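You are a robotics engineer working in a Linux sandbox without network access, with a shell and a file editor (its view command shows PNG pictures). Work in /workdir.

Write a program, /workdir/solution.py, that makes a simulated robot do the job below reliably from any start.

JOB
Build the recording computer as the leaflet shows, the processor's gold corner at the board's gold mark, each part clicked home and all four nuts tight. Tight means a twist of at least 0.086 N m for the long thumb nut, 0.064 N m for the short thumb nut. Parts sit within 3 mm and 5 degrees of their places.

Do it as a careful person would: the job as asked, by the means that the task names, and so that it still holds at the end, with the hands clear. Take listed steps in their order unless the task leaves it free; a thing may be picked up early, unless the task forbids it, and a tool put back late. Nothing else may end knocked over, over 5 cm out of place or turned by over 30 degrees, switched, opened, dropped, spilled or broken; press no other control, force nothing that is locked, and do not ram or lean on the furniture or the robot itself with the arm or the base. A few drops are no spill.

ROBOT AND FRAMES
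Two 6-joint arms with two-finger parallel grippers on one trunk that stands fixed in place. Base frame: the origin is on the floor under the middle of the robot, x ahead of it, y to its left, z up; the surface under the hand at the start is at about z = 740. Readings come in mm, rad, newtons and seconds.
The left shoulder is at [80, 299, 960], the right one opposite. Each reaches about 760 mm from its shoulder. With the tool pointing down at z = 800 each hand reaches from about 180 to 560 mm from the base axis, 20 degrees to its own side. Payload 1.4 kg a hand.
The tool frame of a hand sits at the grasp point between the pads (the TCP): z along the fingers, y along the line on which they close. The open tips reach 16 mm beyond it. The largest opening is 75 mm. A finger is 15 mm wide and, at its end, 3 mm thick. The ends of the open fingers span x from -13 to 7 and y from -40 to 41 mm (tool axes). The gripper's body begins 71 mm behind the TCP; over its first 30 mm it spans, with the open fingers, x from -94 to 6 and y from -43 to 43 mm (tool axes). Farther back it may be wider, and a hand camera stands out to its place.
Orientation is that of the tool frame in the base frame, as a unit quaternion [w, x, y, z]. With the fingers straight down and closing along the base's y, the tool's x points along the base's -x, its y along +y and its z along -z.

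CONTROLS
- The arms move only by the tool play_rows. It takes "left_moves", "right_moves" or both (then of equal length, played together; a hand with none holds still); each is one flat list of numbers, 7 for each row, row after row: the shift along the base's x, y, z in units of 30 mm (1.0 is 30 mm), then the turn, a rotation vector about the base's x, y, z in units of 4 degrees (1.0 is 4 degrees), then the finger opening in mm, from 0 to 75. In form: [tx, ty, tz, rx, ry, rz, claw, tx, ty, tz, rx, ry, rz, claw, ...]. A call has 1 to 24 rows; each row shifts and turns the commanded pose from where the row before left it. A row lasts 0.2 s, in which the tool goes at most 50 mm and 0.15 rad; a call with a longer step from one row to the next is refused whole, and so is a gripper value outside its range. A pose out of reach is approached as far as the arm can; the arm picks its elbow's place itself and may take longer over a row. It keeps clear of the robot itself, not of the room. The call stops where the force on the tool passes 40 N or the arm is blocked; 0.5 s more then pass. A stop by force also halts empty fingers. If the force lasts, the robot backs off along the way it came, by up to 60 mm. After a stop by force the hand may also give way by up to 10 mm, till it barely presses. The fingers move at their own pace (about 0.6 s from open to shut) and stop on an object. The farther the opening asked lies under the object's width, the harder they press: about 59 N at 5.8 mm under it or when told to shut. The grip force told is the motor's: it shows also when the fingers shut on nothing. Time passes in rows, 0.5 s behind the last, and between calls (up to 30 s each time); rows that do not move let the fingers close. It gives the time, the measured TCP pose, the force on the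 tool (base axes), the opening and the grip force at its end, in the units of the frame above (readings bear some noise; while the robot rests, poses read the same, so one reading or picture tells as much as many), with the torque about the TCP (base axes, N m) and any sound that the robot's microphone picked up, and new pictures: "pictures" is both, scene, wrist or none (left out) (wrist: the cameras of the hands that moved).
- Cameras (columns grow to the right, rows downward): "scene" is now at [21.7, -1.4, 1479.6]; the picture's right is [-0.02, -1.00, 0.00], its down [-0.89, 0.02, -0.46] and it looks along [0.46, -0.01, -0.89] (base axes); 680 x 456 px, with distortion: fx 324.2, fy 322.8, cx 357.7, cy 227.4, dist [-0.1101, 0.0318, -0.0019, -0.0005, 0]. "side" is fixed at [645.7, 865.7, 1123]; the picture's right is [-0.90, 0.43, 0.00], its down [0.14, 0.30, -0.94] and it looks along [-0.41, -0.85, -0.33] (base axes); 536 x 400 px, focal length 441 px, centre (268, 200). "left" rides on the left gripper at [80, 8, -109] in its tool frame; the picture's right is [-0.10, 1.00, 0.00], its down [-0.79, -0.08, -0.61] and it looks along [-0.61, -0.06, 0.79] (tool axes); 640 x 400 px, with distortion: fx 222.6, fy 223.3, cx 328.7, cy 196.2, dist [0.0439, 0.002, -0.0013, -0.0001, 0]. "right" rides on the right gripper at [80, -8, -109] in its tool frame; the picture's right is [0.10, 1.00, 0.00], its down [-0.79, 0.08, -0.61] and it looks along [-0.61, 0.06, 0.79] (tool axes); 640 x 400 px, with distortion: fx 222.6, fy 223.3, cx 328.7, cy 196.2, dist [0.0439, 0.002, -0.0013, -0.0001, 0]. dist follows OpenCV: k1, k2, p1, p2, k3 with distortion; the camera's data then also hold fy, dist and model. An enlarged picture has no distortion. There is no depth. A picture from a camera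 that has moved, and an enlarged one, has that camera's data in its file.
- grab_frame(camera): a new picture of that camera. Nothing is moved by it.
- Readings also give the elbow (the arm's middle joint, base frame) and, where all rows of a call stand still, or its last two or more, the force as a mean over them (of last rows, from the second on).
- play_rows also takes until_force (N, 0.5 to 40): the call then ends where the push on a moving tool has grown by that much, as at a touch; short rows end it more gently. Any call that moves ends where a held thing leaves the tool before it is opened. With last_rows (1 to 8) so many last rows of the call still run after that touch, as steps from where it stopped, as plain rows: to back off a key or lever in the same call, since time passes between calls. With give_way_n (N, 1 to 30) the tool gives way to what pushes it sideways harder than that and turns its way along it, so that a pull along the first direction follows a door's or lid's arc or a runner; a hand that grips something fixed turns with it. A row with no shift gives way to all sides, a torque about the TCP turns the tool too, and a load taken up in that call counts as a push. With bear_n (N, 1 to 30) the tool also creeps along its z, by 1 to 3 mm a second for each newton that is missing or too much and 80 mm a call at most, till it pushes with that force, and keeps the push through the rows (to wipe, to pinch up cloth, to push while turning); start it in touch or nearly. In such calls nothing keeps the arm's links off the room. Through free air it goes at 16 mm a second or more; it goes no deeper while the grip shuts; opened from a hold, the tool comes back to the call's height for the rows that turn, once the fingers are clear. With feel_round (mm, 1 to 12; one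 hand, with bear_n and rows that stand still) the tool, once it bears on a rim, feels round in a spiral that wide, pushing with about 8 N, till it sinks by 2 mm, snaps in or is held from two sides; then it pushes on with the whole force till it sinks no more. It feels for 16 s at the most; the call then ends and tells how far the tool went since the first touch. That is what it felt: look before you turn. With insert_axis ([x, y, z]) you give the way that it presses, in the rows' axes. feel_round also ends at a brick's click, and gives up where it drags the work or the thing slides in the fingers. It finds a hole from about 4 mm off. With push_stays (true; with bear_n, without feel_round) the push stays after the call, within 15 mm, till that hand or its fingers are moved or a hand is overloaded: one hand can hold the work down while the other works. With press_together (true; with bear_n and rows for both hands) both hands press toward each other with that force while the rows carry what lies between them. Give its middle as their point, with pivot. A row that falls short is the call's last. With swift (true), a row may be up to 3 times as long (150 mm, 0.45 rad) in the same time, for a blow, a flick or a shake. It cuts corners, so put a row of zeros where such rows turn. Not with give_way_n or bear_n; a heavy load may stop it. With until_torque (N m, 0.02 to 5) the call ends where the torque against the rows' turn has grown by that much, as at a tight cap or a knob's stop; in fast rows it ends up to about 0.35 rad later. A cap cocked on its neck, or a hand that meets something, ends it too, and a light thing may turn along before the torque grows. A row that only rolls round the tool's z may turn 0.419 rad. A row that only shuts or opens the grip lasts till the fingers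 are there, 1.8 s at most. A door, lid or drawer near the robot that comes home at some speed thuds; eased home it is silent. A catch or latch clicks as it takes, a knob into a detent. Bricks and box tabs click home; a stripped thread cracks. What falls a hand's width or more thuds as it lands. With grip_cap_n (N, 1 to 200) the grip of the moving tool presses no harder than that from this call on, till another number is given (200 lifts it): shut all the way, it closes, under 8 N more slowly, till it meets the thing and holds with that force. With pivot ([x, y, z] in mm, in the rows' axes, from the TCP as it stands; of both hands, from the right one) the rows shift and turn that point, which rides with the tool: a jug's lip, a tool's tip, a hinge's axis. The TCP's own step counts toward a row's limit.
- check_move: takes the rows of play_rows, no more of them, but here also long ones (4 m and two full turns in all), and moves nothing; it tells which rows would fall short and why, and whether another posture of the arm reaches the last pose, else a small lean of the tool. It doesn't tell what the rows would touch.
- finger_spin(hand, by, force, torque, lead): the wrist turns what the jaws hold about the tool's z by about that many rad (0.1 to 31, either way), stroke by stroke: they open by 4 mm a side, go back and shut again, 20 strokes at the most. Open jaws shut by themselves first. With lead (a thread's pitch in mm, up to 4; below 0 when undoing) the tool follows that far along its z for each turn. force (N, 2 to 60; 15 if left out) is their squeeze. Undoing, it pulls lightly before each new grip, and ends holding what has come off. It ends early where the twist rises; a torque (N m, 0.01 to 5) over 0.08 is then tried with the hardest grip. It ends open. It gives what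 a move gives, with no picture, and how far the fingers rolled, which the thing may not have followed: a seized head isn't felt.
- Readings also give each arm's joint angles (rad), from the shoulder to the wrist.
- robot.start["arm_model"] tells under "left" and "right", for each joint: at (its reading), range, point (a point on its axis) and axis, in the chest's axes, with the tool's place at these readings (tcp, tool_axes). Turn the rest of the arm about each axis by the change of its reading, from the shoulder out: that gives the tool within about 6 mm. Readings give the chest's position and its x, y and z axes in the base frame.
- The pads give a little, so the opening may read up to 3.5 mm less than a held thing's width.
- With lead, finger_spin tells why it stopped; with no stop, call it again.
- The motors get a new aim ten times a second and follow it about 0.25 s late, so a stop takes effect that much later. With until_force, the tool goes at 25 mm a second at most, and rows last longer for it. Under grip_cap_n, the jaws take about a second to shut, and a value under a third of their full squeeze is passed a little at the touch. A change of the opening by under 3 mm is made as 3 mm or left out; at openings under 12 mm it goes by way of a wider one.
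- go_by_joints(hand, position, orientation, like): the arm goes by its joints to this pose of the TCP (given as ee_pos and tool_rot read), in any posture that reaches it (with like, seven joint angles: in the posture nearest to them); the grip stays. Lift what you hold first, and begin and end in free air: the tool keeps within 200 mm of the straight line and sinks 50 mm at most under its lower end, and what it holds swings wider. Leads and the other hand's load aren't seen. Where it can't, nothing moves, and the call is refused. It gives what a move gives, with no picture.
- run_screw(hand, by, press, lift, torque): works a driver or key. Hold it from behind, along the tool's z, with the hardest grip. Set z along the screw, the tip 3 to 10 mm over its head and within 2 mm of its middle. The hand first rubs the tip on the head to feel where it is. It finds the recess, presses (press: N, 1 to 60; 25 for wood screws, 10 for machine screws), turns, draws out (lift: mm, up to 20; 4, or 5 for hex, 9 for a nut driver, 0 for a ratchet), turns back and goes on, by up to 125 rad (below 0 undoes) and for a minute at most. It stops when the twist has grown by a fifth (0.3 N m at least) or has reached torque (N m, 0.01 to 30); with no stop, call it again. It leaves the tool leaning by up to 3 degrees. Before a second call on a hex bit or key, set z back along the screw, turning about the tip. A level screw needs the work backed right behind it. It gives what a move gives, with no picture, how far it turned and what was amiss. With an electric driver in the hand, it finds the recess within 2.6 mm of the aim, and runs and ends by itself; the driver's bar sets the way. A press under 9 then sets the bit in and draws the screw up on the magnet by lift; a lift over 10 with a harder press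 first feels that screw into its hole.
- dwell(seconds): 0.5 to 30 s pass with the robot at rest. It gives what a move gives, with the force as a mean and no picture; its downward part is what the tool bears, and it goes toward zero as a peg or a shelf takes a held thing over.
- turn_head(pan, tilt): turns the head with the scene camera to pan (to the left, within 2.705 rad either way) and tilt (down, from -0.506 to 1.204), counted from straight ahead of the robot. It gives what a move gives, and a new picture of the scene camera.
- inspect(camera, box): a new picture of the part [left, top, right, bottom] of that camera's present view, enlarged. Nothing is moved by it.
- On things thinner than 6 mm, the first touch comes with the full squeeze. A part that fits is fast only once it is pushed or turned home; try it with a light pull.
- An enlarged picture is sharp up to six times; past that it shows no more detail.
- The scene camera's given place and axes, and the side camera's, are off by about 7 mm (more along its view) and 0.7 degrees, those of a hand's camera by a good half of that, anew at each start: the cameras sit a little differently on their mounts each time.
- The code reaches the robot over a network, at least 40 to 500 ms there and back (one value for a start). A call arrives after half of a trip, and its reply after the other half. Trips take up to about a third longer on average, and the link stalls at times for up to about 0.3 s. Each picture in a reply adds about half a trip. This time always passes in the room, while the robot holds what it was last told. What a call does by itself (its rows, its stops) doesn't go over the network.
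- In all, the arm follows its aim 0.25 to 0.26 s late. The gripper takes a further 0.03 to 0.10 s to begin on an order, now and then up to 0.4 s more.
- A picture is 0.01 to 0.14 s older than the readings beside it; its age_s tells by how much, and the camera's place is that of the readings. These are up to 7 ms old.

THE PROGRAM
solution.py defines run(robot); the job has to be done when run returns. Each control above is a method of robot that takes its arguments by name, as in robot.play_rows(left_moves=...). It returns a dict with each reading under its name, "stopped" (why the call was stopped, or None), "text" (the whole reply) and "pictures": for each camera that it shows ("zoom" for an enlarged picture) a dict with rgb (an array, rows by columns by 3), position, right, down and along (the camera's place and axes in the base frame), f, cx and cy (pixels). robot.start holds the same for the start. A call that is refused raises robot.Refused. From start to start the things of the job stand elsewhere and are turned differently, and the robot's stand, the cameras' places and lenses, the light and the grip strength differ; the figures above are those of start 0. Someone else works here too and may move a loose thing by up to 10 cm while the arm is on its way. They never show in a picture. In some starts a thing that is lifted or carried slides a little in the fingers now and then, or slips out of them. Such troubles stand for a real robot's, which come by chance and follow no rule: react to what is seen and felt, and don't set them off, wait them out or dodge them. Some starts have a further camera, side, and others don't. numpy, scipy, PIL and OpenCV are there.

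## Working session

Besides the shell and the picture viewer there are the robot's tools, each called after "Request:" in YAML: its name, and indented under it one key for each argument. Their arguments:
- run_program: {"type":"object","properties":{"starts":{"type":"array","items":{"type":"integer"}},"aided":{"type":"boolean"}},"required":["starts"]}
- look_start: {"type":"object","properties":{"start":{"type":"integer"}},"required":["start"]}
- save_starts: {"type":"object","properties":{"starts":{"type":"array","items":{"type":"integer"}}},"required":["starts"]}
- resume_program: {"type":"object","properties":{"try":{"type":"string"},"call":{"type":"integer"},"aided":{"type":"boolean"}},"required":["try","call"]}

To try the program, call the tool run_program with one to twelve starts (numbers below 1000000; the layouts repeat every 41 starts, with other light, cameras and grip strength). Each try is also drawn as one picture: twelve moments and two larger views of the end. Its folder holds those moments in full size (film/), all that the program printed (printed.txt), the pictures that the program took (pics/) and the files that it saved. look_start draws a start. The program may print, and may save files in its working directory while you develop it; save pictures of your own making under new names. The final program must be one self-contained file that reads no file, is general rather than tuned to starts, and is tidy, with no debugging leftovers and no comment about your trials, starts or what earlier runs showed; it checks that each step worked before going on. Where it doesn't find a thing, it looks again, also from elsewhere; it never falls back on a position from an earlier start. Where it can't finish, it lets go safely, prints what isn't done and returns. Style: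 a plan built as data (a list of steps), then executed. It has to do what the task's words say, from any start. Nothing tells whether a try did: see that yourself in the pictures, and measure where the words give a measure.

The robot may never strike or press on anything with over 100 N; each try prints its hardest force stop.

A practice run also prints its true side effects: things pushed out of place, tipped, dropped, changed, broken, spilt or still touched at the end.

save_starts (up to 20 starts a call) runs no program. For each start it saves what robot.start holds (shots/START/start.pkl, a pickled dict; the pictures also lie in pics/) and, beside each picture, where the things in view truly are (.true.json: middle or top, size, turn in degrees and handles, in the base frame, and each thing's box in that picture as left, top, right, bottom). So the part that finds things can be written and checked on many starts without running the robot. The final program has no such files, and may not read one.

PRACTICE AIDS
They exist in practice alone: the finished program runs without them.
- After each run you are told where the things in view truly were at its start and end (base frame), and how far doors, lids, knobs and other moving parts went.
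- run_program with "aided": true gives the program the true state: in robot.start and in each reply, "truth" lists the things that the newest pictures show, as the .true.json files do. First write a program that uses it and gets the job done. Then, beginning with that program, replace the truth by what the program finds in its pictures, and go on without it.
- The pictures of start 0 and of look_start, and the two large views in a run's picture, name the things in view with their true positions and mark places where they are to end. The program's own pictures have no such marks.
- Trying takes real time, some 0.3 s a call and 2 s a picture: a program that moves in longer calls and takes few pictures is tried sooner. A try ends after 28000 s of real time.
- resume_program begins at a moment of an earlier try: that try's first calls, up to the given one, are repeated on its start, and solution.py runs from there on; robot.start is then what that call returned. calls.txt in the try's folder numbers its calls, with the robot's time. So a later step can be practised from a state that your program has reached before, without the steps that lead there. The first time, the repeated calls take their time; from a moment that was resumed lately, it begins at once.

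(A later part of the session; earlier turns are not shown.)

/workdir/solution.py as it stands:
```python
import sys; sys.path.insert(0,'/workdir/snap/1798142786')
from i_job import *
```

```bash
cd /workdir; ls; wc -l src/*; cat build.py
```

```text
build.py
ck
dev
exp
mos
pics
runs
shots
snap
solution.py
src
src_030
src_034
src_035
src_036
src_039
start0
v
      0 src/__pycache__
    264 src/a_geometry.py
    314 src/b_models.py
    460 src/c_vision.py
    286 src/d_finding.py
     51 src/devlog.py
    356 src/e_arm.py
    253 src/f_bench.py
    318 src/g_planning.py
    490 src/h_skills.py
      6 src/header.txt
     94 src/i_job.py
   2892 total
"""python build.py dev|final"""
import sys,glob,re
if sys.argv[1]=='dev':
    import shutil,time,os
    d='/workdir/snap/%d'%time.time(); shutil.copytree('/workdir/src',d,ignore=shutil.ignore_patterns('__pycache__'))
    open('/workdir/solution.py','w').write("import sys; sys.path.insert(0,'%s')\nfrom i_job import *\n"%d)
else:
    parts=[]
    for f in sorted(glob.glob('/workdir/src/[a-i]_*.py')):
        lines=[]
        for l in open(f).read().split('\n'):
            if re.match(r'from [a-i]_\w+ import \*',l) or l.endswith('# dev') or re.match(r'\s*(LOG|SHOT|MARK)\(',l): continue
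            lines.append(l.replace('# final: ',''))
        parts.append('\n'.join(lines).strip('\n'))
    head=open('/workdir/src/header.txt').read()
    open(sys.argv[2] if len(sys.argv)>2 else '/workdir/solution.py','w').write(head+'\n\n\n'.join(parts)+'\n')wc: src/__pycache__: Is a directory
```

```bash
cd /workdir; cat src/header.txt; cat src/i_job.py
```

```text
"""Builds the recording computer with two arms.

The head's camera surveys the table. The hands' cameras find their own poses from the grain of the table and the
board, which corrects the arms' readings, and they find the parts by fitting their shapes to the edges in close-ups.
A planner picks the arm and the grasps for each part. PLAN, at the end, lists the steps in the leaflet's order.
"""
from h_skills import *


# ---------------------------------------------------------------- the plan

@dataclass(eq=False)
class Step:
    name: str
    skill: callable
    kind: Kind
    seat: np.ndarray = None     # the part's final pose in the frame
    rise: float = 0.0           # mm over its seat at which it first meets something
    clicks: bool = False
    thread: float = 0.0         # mm by which it is screwed down


PLAN = [
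    Step("seat the processor", Worker.fit, PROCESSOR, shift(0, 50, 30.9), 3.5),
    Step("seat the heat sink", Worker.fit, HEAT_SINK, shift(0, 50, 36.6), 17),
    *(Step(f"screw on long nut {n}", Worker.tighten, LONG_NUT, shift(x, y, 43.6), 13.7, thread=4.5)
      for n, (x, y) in enumerate(STUDS, 1)),
    Step("bring the frame into easy reach", Worker.draw, HEAT_SINK),
    Step("click in the fan", Worker.fit, FAN, shift(0, 50, 73), 5, True),
    *(Step(f"click in memory stick {n}", Worker.fit, MEMORY, shift(x, y, 26.5), 6, True)
      for n, (x, y) in enumerate(MEMORY_SLOTS, 1)),
    Step("click in the chip cooler", Worker.fit, CHIP_COOLER, shift(82, -82, 26.4), 5, True),
    Step("click in the graphics card", Worker.fit, GRAPHICS, shift(*POSTS[0], 29.9), 10, True),
    Step("click in the sound card", Worker.fit, SOUND, shift(*POSTS[1], 29.9), 10, True),
    *(Step(f"screw on short nut {n}", Worker.tighten, SHORT_NUT, shift(x, y, 92.8), 9.2, thread=4.2)
      for n, (x, y) in enumerate(POSTS, 1)),
    *(Step(f"click in drive {n}", Worker.fit, DRIVE, shift(x, y, 13) @ turn(Z * PI), 20, True)
      for n, (x, y) in enumerate(BAYS, 1)),
]
PARTS = [step.kind for step in PLAN if step.seat is not None]
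TRIES = 8
TRIES = 4  # dev


def next_step(worker, left):
    """The next step; of like parts, the one that goes in farthest away, so that the others are not in its way."""
    like = list(itertools.takewhile(lambda step: step.kind is left[0].kind, left))
    return like[0] if len(like) == 1 else max(like, key=lambda step: (worker.bench.frame.pose @ step.seat)[0, 3])


def carry_out(worker, step):
    """Does a step, and tries it again in another way when it goes wrong."""
    worker.spoiled, last = [], None
    for _ in range(TRIES):
        if OVERTIME(worker.rig): raise Trouble("out of time")  # dev
        try:
            if last:
                worker.recover(last)
            return step.skill(worker, step)
        except Trouble as trouble:
            LOG("TROUBLE", type(trouble).__name__, trouble)
            last = trouble
    raise last


def withdraw(worker):
    """Puts down what is held and takes the hands clear."""
    for arm in sorted(worker.rig.arms, key=lambda arm: not arm.held):
        try:
            if arm.held:
                worker.lay_aside(arm)
            worker.park(arm)
        except Trouble as trouble:
            print(f"The {arm.hand} arm stays where it is: {trouble}.")


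def run(robot):
    # final: worker, left = Worker(robot, PARTS), list(PLAN)
    worker, left = RESUME(robot, lambda spy: Worker(spy, PARTS), PLAN)  # dev
    try:
        if len(left) == len(PLAN) and not worker.bench.frame:  # dev
            worker.prepare()  # dev
        # final: worker.prepare()
        while left:
            if OVERTIME(worker.rig): raise Trouble("out of time")  # dev
            step = next_step(worker, left)
            MARK((worker, [PLAN.index(step) for step in left]), step.name)
            try:  # dev
                carry_out(worker, step)  # dev
            except Trouble as trouble:  # dev
                print("FAILED", step.name, trouble)  # dev
                LOG("FAILED", step.name)
                withdraw(worker)  # dev
            # final: carry_out(worker, step)
            left.remove(step)
    except Trouble as trouble:
        print(f"Given up: {trouble}. Not done: {', '.join(step.name for step in left)}.")
    withdraw(worker)
    if not left:
        print("The computer is built.")
```

```bash
cd /workdir; cat src/h_skills.py | head -260
```

```text
from g_planning import *

CALIBRATION_VIEWS = [(0.5, 0, (330, 330, 950)), (-0.5, 0.3, (420, 400, 930)), (1.2, 0, (360, 200, 930)), (0.5, 0, (330, 330, 950))]
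SEARCH_SPOTS = [(175, y) for y in (-330, -150, -500, 330, 500, 100)] + list(itertools.product((380, 590), (-400, 400, 0)))
AROUND = [(0, 0), (-90, 0), (70, 70), (70, -70)]
OUTER_SEATS = MEMORY_SLOTS + POSTS + BAYS + [(-80, -108)]
EASY = 245, 600     # the span of x in which seats are easily reached
DRAW = 36.0         # mm by which the frame may be drawn from where it stood
PITCH = 0.7         # mm that a nut sinks in a turn
FIRM = (3, 6, 9, 12, 16, 20, 24, 28)        # N with which a part is pushed, stage by stage, till it clicks
GENTLE = FIRM[:3]
ROCKING = [(1, 0), (1, 0), (-1, 0), (-1, 0), (0, 1), (0, 1), (0, -1), (0, -1), (0, 0)]
SQUEEZE = 34.0      # N of the grip that turns a nut; the fingers slip on it at about 0.22 N m
TIGHT = 0.15        # N m at which a nut counts as tight
PECKS = [(r * np.cos(a), r * np.sin(a)) for r, a in zip([0] * 2 + [0.7] * 3 + [1.4] * 3, rad([0, 0, 0, 120, 240, 60, 180, 300]))]


# ---------------------------------------------------------------- what the hands can do

class Worker:
    """Moves, takes, seats and tightens, and checks each of these."""

    def __init__(self, robot, kinds):
        self.rig = Rig(robot)
        self.bench = Bench(self.rig, kinds)
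        self.spoiled = []           # arms and tool poses with which something went wrong in the present step
        self.attempt = None         # the arm and tool pose that are being tried

    # moving

    @staticmethod
    def parking(arm):
        return downward(-0.3 * arm.side, 0.15, (215, -560 * arm.side, 1000))

    def other(self, arm):
        return self.rig.arms[arm is self.rig.arms[0]]

    def check(self, arm):
        """Makes sure that the held thing is still in the hand."""
        if arm.held and not arm.has_hold():
            thing, arm.held, self.attempt = arm.held, None, None
            self.bench.strike_off(thing)
            raise Astray(f"the {thing.kind.name} has left the hand")

    def arrive(self, arm, reply, target):
        """Makes sure that a move through free air has arrived; if the arm has only drifted, it goes on from where it is."""
        for last in (False, True):
            self.check(arm)
            if not reply["stopped"] and np.dot(apart(arm.pose, target), (1, 3)) < 18:
                return
            LOG("  drift", ST(target, arm.pose), arm.read("force"), reply["stopped"])
            if last or reply["stopped"] or norm(arm.read("force")) > 14:
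                arm.play([arm.reading])
                raise Trouble(f"the {arm.hand} arm did not get there")
            self.rig.call("dwell", seconds=3)
            arm.command, arm.trail = arm.reading, np.zeros(6)
            reply = arm.go(target, 5, until_force=14)

    def move(self, arm, target, pace=8.0, mm=None):
        """A short, straight move; it ends within so many mm if these are given."""
        self.arrive(arm, arm.go(target, pace), target)
        if mm:
            arm.settle(target, mm)

    def travel(self, arm, target, opening=None, alone=True):
        """Goes to a pose on a way clear of all things; the other arm makes room first."""
        other = self.other(arm)
        if alone and not other.held:
            self.park(other)
        arm.trail, arm.opening = np.zeros(6), arm.opening if opening is None else opening
        way = find_way(arm, target, self.bench.bodies(arm.held) + other.bodies(other.pose))
        LOG(" travel", arm.hand, len(way), target[:3, 3], "tilt %.0f" % np.degrees(np.arccos(np.clip(-target[2, 2], -1, 1))))
        if DROP(arm, [tool_pose(arm.side, q) for q in way]): self.check(arm)  # dev
        self.arrive(arm, arm.play([tool_pose(arm.side, q) for q in way]), target)
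        if len(way) > 10 and np.dot(apart(arm.command, arm.reading), (1, 3)) > 5:
            arm.command = arm.reading

    def park(self, arm):
        if apart(arm.pose, self.parking(arm))[0] > 45:
            self.travel(arm, self.parking(arm), alone=False)

    # looking

    def prepare(self):
        """Clears the head's view, surveys the table and teaches each arm where it truly is."""
        for arm in self.rig.arms:
            arm.go(self.parking(arm), 36)
        self.bench.survey()
        for arm in self.rig.arms:
            for count, (yaw, tilt, (x, y, z)) in enumerate(CALIBRATION_VIEWS):
                self.travel(arm, downward(yaw * arm.side, tilt, (x, -y * arm.side, z)))
                if not count:
                    arm.find_mount()
                self.bench.look(arm)
        self.search()

    def survey(self):
        for arm in self.rig.arms:
            self.park(arm)
        self.bench.survey()

    def view(self, point, *things):
        """Takes a hand's camera to a point, or to the things there. Gives the arm and its picture."""
        found = viewpoint(self.bench, np.array(point, float), *things)
        if not found:
            return None, None
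        self.travel(*found, 75)
        return found[0], self.bench.look(found[0])

    def verify(self):
        """Takes a close look at each part that is in doubt, and forgets it if it is not there. True if all were there."""
        bench, count = self.bench, len(self.bench.things)
        for thing in [thing for thing in bench.things if thing.kind in bench.kinds and thing.doubtful]:
            arm, picture = self.view(thing.middle, thing)
            if arm and not bench.sight(arm, thing, 5) and not bench.seek(picture, thing):
                bench.lost.remove(thing)
        return len(bench.things) == count

    def search(self):
        """Looks with the hands' cameras for the parts that the head has not surely found."""
        bench = self.bench
        for _ in range(4):
            if self.verify():
                break
            self.survey()
        spots = [thing.spot[:2] + offset for thing in bench.lost for offset in AROUND] + SEARCH_SPOTS
        for spot in spots:
            picture = bench.missing() and self.view((*spot, TABLE))[1]
            if picture:
                DUMP("search", picture, bench.things, bench.lost)  # dev
                bench.things += Finder(picture, bench.bodies(), bench.ghosts).parts(bench.missing(), 0.55)
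                bench.find_strays(StrayFinder(picture, bench.bodies(), bench.ghosts), 200)
                SHOT(picture, bench.bodies(), "search")
                self.verify()

    def sight(self, arm, thing, mm, others=()):
        """Finds a resting thing precisely with a hand's camera, and gives its pose."""
        picture = self.bench.look(arm)
        if not (self.bench.sight(arm, thing, mm, others) or others and self.bench.sight(arm, thing, mm)):
            found = self.bench.seek(picture, thing)
            trouble = Trouble if found and norm(found.middle - thing.middle) < 15 else Astray
            raise trouble(f"the {thing.kind.name} is not as it was seen")
        return thing.pose

    # taking and putting

    def take(self, thing, stance, grasp, planner):
        """Takes a thing, from its rest or from the other hand, with the tool at a pose in the thing's frame."""
        arm, giver, pose = stance.arm, self.bench.holder(), thing.pose
        self.attempt = arm, stance.tool
        lift = stance.lift(thing.kind)
        afar = [self.bench.head_view(thing.surround(12))] if thing.rest.mm > 2 and not giver else []
        actual = replace(stance, place=pose, likeness=grasp @ inv(stance.grasp.pose))
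        self.travel(arm, stance.away(max(HOVER, lift + 0.4 * HOVER)) @ actual.tool, planner.opening(stance))
        for doubt in (5, 1.5):
            pose = self.bench.sight_held(arm, giver, pose, doubt) if giver else self.sight(arm, thing, doubt, afar)
            actual.place = pose
            if not giver and (arm.calibration.room(actual.tool) < 0 or np.isinf(planner.tightness(actual, grace=2))):
                raise Trouble(f"the {thing.kind.name} needs another grasp")
            self.move(arm, stance.away(lift) @ actual.tool, 6, 0.7 + doubt / 5)
        reply = arm.go(actual.tool, 4, until_force=16)
        LOG("  approach", round(lift), arm.opening, reply["stopped"], arm.read("force"), ST(actual.tool, arm.pose))
        if reply["stopped"] and apart(arm.pose, actual.tool)[0] > 4:
            self.move(arm, stance.away(lift) @ actual.tool)
            raise Trouble(f"the fingers met something beside the {thing.kind.name}")
        arm.settle(actual.tool, 0.7)
        arm.grip(0, 12 if stance.lean else 200)
        centred = shift(z=-12) @ inv(grasp)
        arm.hold = shift(z=12) @ nudged(centred, step_to(centred, shift(z=-12) @ inv(arm.pose) @ pose) * (0, 1, 0, 1, 0, 1))
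        if stance.lean:
            arm.go(shift(z=16) @ actual.tool, 2)
            LOG("  drawn", np.degrees(stance.lean), arm.width, arm.read("force"), ST(actual.tool, arm.pose))
            arm.grip(0)
        LOG(" grip", arm.hand, arm.width, stance.grasp.width, "F", arm.read("force"), ST(pose @ grasp, arm.pose))
        if not -min(3.8, 0.75 * stance.grasp.width) < arm.width - stance.grasp.width < 2.5:
            self.let_go(arm, planner.opening(stance), stance.away(lift))
            raise Astray(f"the {thing.kind.name} was not caught")
        unsure = giver or stance.lean or thing.rest.mm > 2 or arm.doubt > 1.5
        arm.held, arm.grasped = thing, (arm.hold, 1.0 if unsure else 0.25, arm.width)
        if giver:
            giver.held = None
            giver.grip(min(giver.width + 12, 75))
            giver.go(giver.pose @ shift(z=-1.5 * HOVER), 8)
            self.park(giver)
        else:
            for way in [stance.away(mm) @ arm.pose for mm in [CLEAR] * bool(stance.slant) + [HOVER]]:
                self.move(arm, way)
        self.check(arm)
        self.bench.check_hold(arm, [arm.close_up(thing.surround(8))])

    def let_go(self, arm, opening, retreat):
        """Opens the fingers and makes a move away."""
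        arm.held = None
        arm.grip(opening)
        self.move(arm, retreat @ arm.pose)

    def put_down(self, arm, place):
        """Sets the held thing down on the table, turned as in a pose."""
        thing = arm.held
        place = shift(z=TABLE - apply(place, thing.kind.shape.wire)[:, 2].min()) @ place
        self.attempt = arm, place @ inv(arm.hold)
        self.travel(arm, shift(z=HOVER) @ place @ inv(arm.hold))
        self.bench.look(arm)
        with contextlib.suppress(Unseen):
            self.bench.check_hold(arm, [arm.close_up(thing.surround(8))])
        self.move(arm, shift(z=4) @ place @ inv(arm.hold), 8, 1.0)
        arm.go(shift(z=-0.5) @ place @ inv(arm.hold), 1.5, until_force=12)
        self.check(arm)
        self.let_go(arm, min(arm.width + 9, 75), shift(z=HOVER))
        thing.eye = thing.middle + Z
        thing.rest = min((rest for rest in thing.kind.rests if rest.height == 0), key=lambda rest: place[2, :3] @ rest.down,
                         default=thing.rest)
        thing.pose = thing.settled()

    def lay_aside(self, arm):
        """Puts the held thing down wherever that can be done."""
        thing = arm.held
        obstacles = self.bench.bodies(thing) + SURROUNDINGS
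        for tilt, yaw, spot in itertools.product((0, 0.3, 0.6), (0, 0.8, -0.8), free_spots(self.bench, thing)):
            place = downward(yaw, tilt, (*spot, 0)) @ arm.hold
            place = shift(z=TABLE - apply(place, thing.kind.shape.wire)[:, 2].min()) @ place
            tool = place @ inv(arm.hold)
            if (arm.calibration.room(tool) > 0.1 and clearance(arm.bodies(tool, 75), obstacles, 1) > 0
                    and clearance([(thing.kind.shape, place)], self.bench.bodies(thing), 12) > 10):
                return self.put_down(arm, place)
        raise Trouble(f"there is no room for the {thing.kind.name}")

    def choose(self, step):
        """The part for a step, its planner and the stances by which it gets to its seat."""
        holder, seat = self.bench.holder(), self.bench.frame.pose @ step.seat
        if holder and holder.held.kind is not step.kind: holder.held = holder.grip(75) and self.bench.strike_off(holder.held); raise Astray("wrong part")  # dev
        things = [holder.held] if holder else [t for t in self.bench.things if t.kind is step.kind and t.seat is None]
        if not things:
            self.search()
            self.bench.ghosts.clear()
            raise (Astray if step.kind in self.bench.missing() else Trouble)(f"no {step.kind.name} was in sight")
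        best = np.inf, None
        for least, thing in itertools.product((1.0, -2.0), sorted(things, key=lambda thing: norm(thing.middle - seat[:3, 3]))):
            if best[0] < (2.5 if least > 0 else np.inf):
                break
            planner = Planner(self.bench, thing, seat, step.rise, self.spoiled, least)
            cost, stances = planner.route(holder)
            best = (cost, (thing, planner, stances)) if cost < best[0] else best
        LOG("route %.1f" % best[0], best[1] and [s.arm.hand[0] + "a" * s.in_air + "%.0f" % np.degrees(np.arccos(np.clip(-s.tool[2, 2], -1, 1))) for s in best[1][2]])
        if best[1]:
            return best[1]
        if holder:
            self.lay_aside(holder)
        else:
            arm, _ = self.view(things[0].middle, things[0])
            if arm:
                self.sight(arm, things[0], 5)
        raise Trouble(f"the {step.kind.name} cannot be brought to its place as it lies")

    def fetch(self, step):
        """Gets the part for a step into the hand that will seat it. Gives that arm and the part's pose in the frame."""
        thing, planner, stances = self.choose(step)
        frame, planned = self.bench.frame.pose, thing.pose
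        for take, put in zip(stances[::2], stances[1::2]):
            grasp = inv(planned) @ take.square
```

```bash
cd /workdir; cat src/h_skills.py | tail -n +261
```

```text
            if take.arm.held is not thing:
                self.take(thing, take, grasp, planner)
            planned = put.tool @ inv(grasp)
            self.attempt = put.arm, put.tool
            if put is stances[-1]:
                return put.arm, inv(frame) @ planned
            if put.in_air:
                self.travel(put.arm, planned @ inv(put.arm.hold))
            else:
                self.put_down(put.arm, planned)
                thing.pose = planned = put.place
                thing.rest = min((rest for rest in thing.kind.rests if rest.height == 0), key=lambda rest: planned[2, :3] @ rest.down)

    # seating

    def align(self, arm, seat, rise):
        """Brings the held part just over its seat. Gives the seat's pose as that arm sees it."""
        thing = arm.held
        foot = thing.kind.shape.wire
        self.bench.follow_frame()
        self.travel(arm, shift(z=rise + HOVER) @ self.bench.frame.pose @ seat @ inv(arm.hold))
        for _ in range(5):
            pictures, frame = self.bench.views(arm, np.vstack([thing.surround(6), thing.surround(2, self.bench.frame.pose @ seat)]))
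            self.bench.check_hold(arm, pictures)
            target = shift(z=rise + 3) @ frame @ seat
            miss = norm((apply(thing.pose, foot) - apply(target, foot)) * (1, 1, 0.4), axis=1).max()
            LOG("  miss %.2f" % miss, ST(target, thing.pose))
            if arm.calibration.room(target @ inv(arm.hold)) < 0:
                raise Trouble(f"the {thing.kind.name} has turned in the hand")
            if miss > 2.5:
                self.move(arm, target @ inv(arm.hold), 6, 0.8)
            else:
                arm.settle(target @ inv(arm.hold), 0.5)
                break
        return frame @ seat

    def sink(self, arm, level, step):
        """Lowers the held part towards a level of the tool, at first only just past the rim; True if it got down."""
        rim = step.rise - step.thread
        last = (min(rim - 2, 4), 9 if rim < 8 else max(3.5, rim - 10)) if step.clicks else (-1.5, min(0.4 * rim, 3.5) + 1.5)
        for depth, allowed in [(rim - 5.5, 3.2)] * (rim > 8) + [last]:
            if arm.pose[2, 3] - level[2, 3] > depth + 1:
                arm.go(shift(z=depth) @ level, 2, until_force=12)
                self.check(arm)
            LOG(" lower", "h %.1f" % (arm.pose[2, 3] - level[2, 3]), "F", arm.read("force"), arm.read("wrist_torque") * 10, ST(level, arm.pose), self.rig.sounds)
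            if arm.pose[2, 3] - level[2, 3] > depth + allowed:
                return False
        return True

    def rock(self, arm, level, pushes):
        """Pushes the held part down with each of the forces and rocks it a little, till it clicks. True if it did."""
        height, sideways = max(arm.pose[2, 3] - level[2, 3], 0), (level @ arm.hold)[:3, :2]
        flex = 0.95 - 0.75 * level[2, 2] ** 2
        for push in pushes:
            base = shift(z=height - min(push / 6, 2, height)) @ level
            reply = arm.play([arm.command_for(base, min(push / 2, 4) * sideways @ way - push * Z) for way in ROCKING])
            LOG("  press", push, arm.read("force"), arm.read("wrist_torque") * 10, ST(level, arm.pose), self.rig.sounds, reply["stopped"])
            if reply["stopped"] or "snap" in self.rig.sounds or norm(arm.read("force")) > 32:
                break
            height = np.clip(arm.pose[2, 3] - level[2, 3] + flex * push, min(height, 4), height)
        base = shift(z=0.5) @ level if "snap" in self.rig.sounds else base
        arm.play([arm.command_for(base, -push * share * Z * (not reply["stopped"])) for share in (1, 0.7, 0.4, 0.15, 0)])
        self.check(arm)
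        return "snap" in self.rig.sounds

    def on_stud(self, arm, seat):
        """Whether the held nut is round its stud rather than beside it."""
        pictures, frame = self.bench.views(arm, arm.held.surround(10))
        self.bench.check_hold(arm, pictures)
        LOG("  on stud", ST(frame @ seat, arm.held.pose))
        return norm((inv(frame @ seat) @ arm.held.pose)[:2, 3]) < 3.5

    def insert(self, arm, level, step):
        """Brings the held part from just over its seat down to a level of the tool. True if it got home."""
        self.rig.sounds = ""
        if not self.sink(arm, level, step):
            if self.rock(arm, level, GENTLE):
                return True
            if not self.sink(arm, level, step):
                return False
        if step.thread:
            return self.on_stud(arm, step.seat)
        return self.rock(arm, level, FIRM if step.clicks else GENTLE) or not step.clicks

    def fit(self, step):
        """Fetches a part and seats it, aiming a little aside if it does not go in; a nut is only put on its stud."""
        arm, seat = self.fetch(step)
        thing, rested = arm.held, shift(z=step.thread)
        for x, y in PECKS:
            level = rested @ self.align(arm, shift(x, y) @ seat, step.rise) @ inv(arm.hold)
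            if self.insert(arm, level, step):
                break
            self.move(arm, shift(z=step.rise + 12 - arm.pose[2, 3] + level[2, 3]) @ arm.pose, 4)
            arm.grasped = arm.hold, 1.0, arm.grasped[2]
        else:
            raise Trouble(f"the {thing.kind.name} does not go home")
        retreat = shift(z=max(HOVER, lift_for(arm.pose, thing.body)))
        arm.held, thing.seat, thing.pose = None, rested @ seat, self.bench.frame.pose @ rested @ seat
        self.let_go(arm, min(arm.grasped[2] + 8, 75), retreat)
        self.bench.follow_frame()
        self.confirm(arm, thing, step)

    def confirm(self, arm, thing, step):
        """Checks by eye that a part that has been let go sits in its seat; if not, it counts as loose again."""
        off = self.bench.measure(arm, thing, thing.seat, 1.5, 1.5)
        if off is None and not step.clicks:
            self.bench.strike_off(thing)
            raise Astray(f"the {thing.kind.name} is not in its seat")
        aside, height, lean = (4, 4, 6) if step.clicks else (2, 3 if step.thread else 1.6, 4)
        if off is not None and (norm(off[:2, 3]) > aside or not -4 < off[2, 3] < height or off[2, 2] < np.cos(rad(lean))):
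            thing.pose, thing.seat, thing.eye = thing.pose @ off, None, thing.middle + Z
            thing.rest = Rest(-Z, thing.pose[2, 3] - TABLE, 2, 2.5)
            raise Trouble(f"the {thing.kind.name} sits askew")

    def draw(self, step):
        """Draws the frame a little by its heat sink, if some seats lie too near to the trunk or too far from it."""
        bench = self.bench
        bench.follow_frame()
        ahead = apply(bench.frame.pose, [(x, y, 0) for x, y in OUTER_SEATS])[:, 0]
        wanted = (EASY[0] - ahead.min()) * (ahead.min() < EASY[0] - 12) + (EASY[1] - ahead.max()) * (ahead.max() > EASY[1] + 12)
        wanted = np.clip(bench.frame.pose[0, 3] + wanted, *pm(DRAW, bench.home)) - bench.frame.pose[0, 3]
        loose = [thing.body for thing in bench.things[1:] if thing.seat is None and thing.kind is not BRINK]
        way = next((shift(mm) for mm in wanted * np.linspace(1, 0.3, 8)
                    if abs(mm) > 8 and clearance([(FRAME.shape, shift(mm) @ bench.frame.pose)], loose) > 10), None)
        LOG("draw", ahead.min(), ahead.max(), wanted, way is not None and way[0, 3])
        if way is None:
            return
        handle = next(thing for thing in bench.things if thing.kind is step.kind)
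        planner = Planner(bench, handle, handle.pose, 0, self.spoiled)
        stance = next((s for s in planner.ends("seat", planner.holds) if s.arm.calibration.room(way @ s.tool) > 0.1), None)
        if not stance:
            return
        arm, self.attempt, grasp = stance.arm, (stance.arm, stance.tool), inv(bench.frame.pose) @ stance.tool
        self.travel(arm, shift(z=stance.lift(step.kind) + 0.4 * HOVER) @ stance.tool, planner.opening(stance))
        tool = bench.views(arm, handle.surround(10))[1] @ grasp
        self.move(arm, tool, 6, 1.0)
        arm.grip(0)
        LOG("  drawn", arm.width, arm.read("force"), ST(tool, arm.pose))
        arm.go(way @ tool, 2)
        for _ in range(4):
            LOG("  drawn", arm.width, arm.read("force"), ST(tool, arm.pose))
            short = (way @ tool - arm.pose)[0, 3]
            if short * np.sign(way[0, 3]) < 6 or norm(arm.read("force")) > 30:
                break
            arm.play(between(arm.command, shift(short / 2) @ arm.command, 1.5, 1))
        LOG("  drawn", arm.width, arm.read("force"), ST(tool, arm.pose))
        arm.play(between(arm.command, arm.reading, 6, 0.02))
        bench.move_frame(shift((arm.pose - tool)[0, 3]) @ bench.frame.pose)
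        self.let_go(arm, 75, shift(z=stance.lift(step.kind) + 0.4 * HOVER))
        self.survey()
        LOG("drawn by", bench.frame.pose[0, 3] - bench.home)

    # screwing

    def stroke(self, arm, poses, axis):
        """Grips a nut at the first of the poses, turns it through them and lets go. True if it resisted."""
        arm.grip(0, SQUEEZE)
        if not 15 < arm.width < 21.5:
            self.let_go(arm, 28, shift(z=HOVER))
            raise Astray("the nut is not between the fingers")
        reply = arm.follow(poses[1:], until_torque=TIGHT)
        twist = arm.read("wrist_torque")[2] + np.cross(arm.pose[:3, 3] - axis, arm.read("force"))[2] / 1000
        LOG("  stroke %.2f" % twist, "F", arm.read("force"), arm.width, ST(poses[-1], arm.pose), self.rig.sounds, reply["stopped"])
        arm.grip(28)
        return twist > TIGHT or bool(reply["stopped"])

    def wind(self, arm, poses, axis, turns):
        """Turns a nut, stroke by stroke, till it resists twice in a row or for so many turns. Gives them and whether it did."""
        made, resisted = 0.0, 0
        while True:
            resisted = resisted + 1 if self.stroke(arm, poses, axis) else 0
            reached = int(np.argmin([apart(arm.pose, pose)[1] for pose in poses]))
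            made += reached * apart(*poses[:2])[1] / 360
            if resisted > 1 or made > turns:
                return made, resisted > 0
            self.arrive(arm, arm.follow(poses[reached::-1]), poses[0])

    def tighten(self, step):
        """Screws a nut down till the fingers slip on it, and checks that it has sunk onto its seat."""
        nut = next((thing for thing in self.bench.things if thing.kind is step.kind and thing.seat is not None
                    and apart(thing.seat, step.seat)[0] < 12), None)
        if not nut:
            self.fit(step)
            return self.tighten(step)
        self.bench.follow_frame()
        frame, seat = self.bench.frame.pose, step.seat
        found = Planner(self.bench, nut, frame @ seat, 0, self.spoiled).stroke()
        if not found:
            raise Trouble("there is no room to turn the nut")
        (stance, span), height = found, nut.seat[2, 3] - seat[2, 3]
        arm, self.attempt = stance.arm, (stance.arm, stance.tool)
        arc = [inv(frame) @ about((frame @ seat)[:3, 3], turn(Z * -a)) @ stance.tool
               for a in np.linspace(0, span, math.ceil(span / 0.14) + 1)]
        LOG("strokes", arm.hand, round(np.degrees(span)), height)
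        for _ in range(3):
            self.travel(arm, shift(z=HOVER) @ frame @ arc[0], 28)
            frame = self.bench.views(arm, nut.surround(15))[1]
            self.move(arm, frame @ arc[0], 6, 1.0)
            arm.trail = np.zeros(6)
            turns, resisted = self.wind(arm, [frame @ tool for tool in arc], (frame @ seat)[:3, 3], max(height, 0) / PITCH + 2)
            self.move(arm, shift(z=HOVER) @ arm.pose)
            self.bench.follow_frame()
            nut.seat = shift(z=max(height - turns * PITCH, 0) / 2) @ seat
            nut.pose = self.bench.frame.pose @ nut.seat
            off = self.bench.measure(arm, nut, seat, 0.3, (0.2, 0.2, 2.5))
            if off is None:
                self.bench.strike_off(nut)
                raise Astray("the nut has left its stud")
            if off[2, 3] < 1.8 and (resisted or height < 1.8):
                nut.seat = seat
                return
            height, nut.seat = off[2, 3], shift(z=off[2, 3]) @ seat
        raise Trouble("the nut does not get tight")

    # coming back from trouble

    def recover(self, trouble):
        """Brings hands and knowledge into a state from which a step can be tried again."""
        self.spoiled += [self.attempt] if self.attempt else []
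        self.attempt = None
        for arm in self.rig.arms:
            if not arm.held and arm.opening == 0:
                arm.grip(arm.width + 10)
        holder = self.bench.holder()
        if isinstance(trouble, Unseen) and holder:
            thing = holder.held
            self.lay_aside(holder)
            self.bench.strike_off(thing)
        if isinstance(trouble, Astray):
            self.survey()
```

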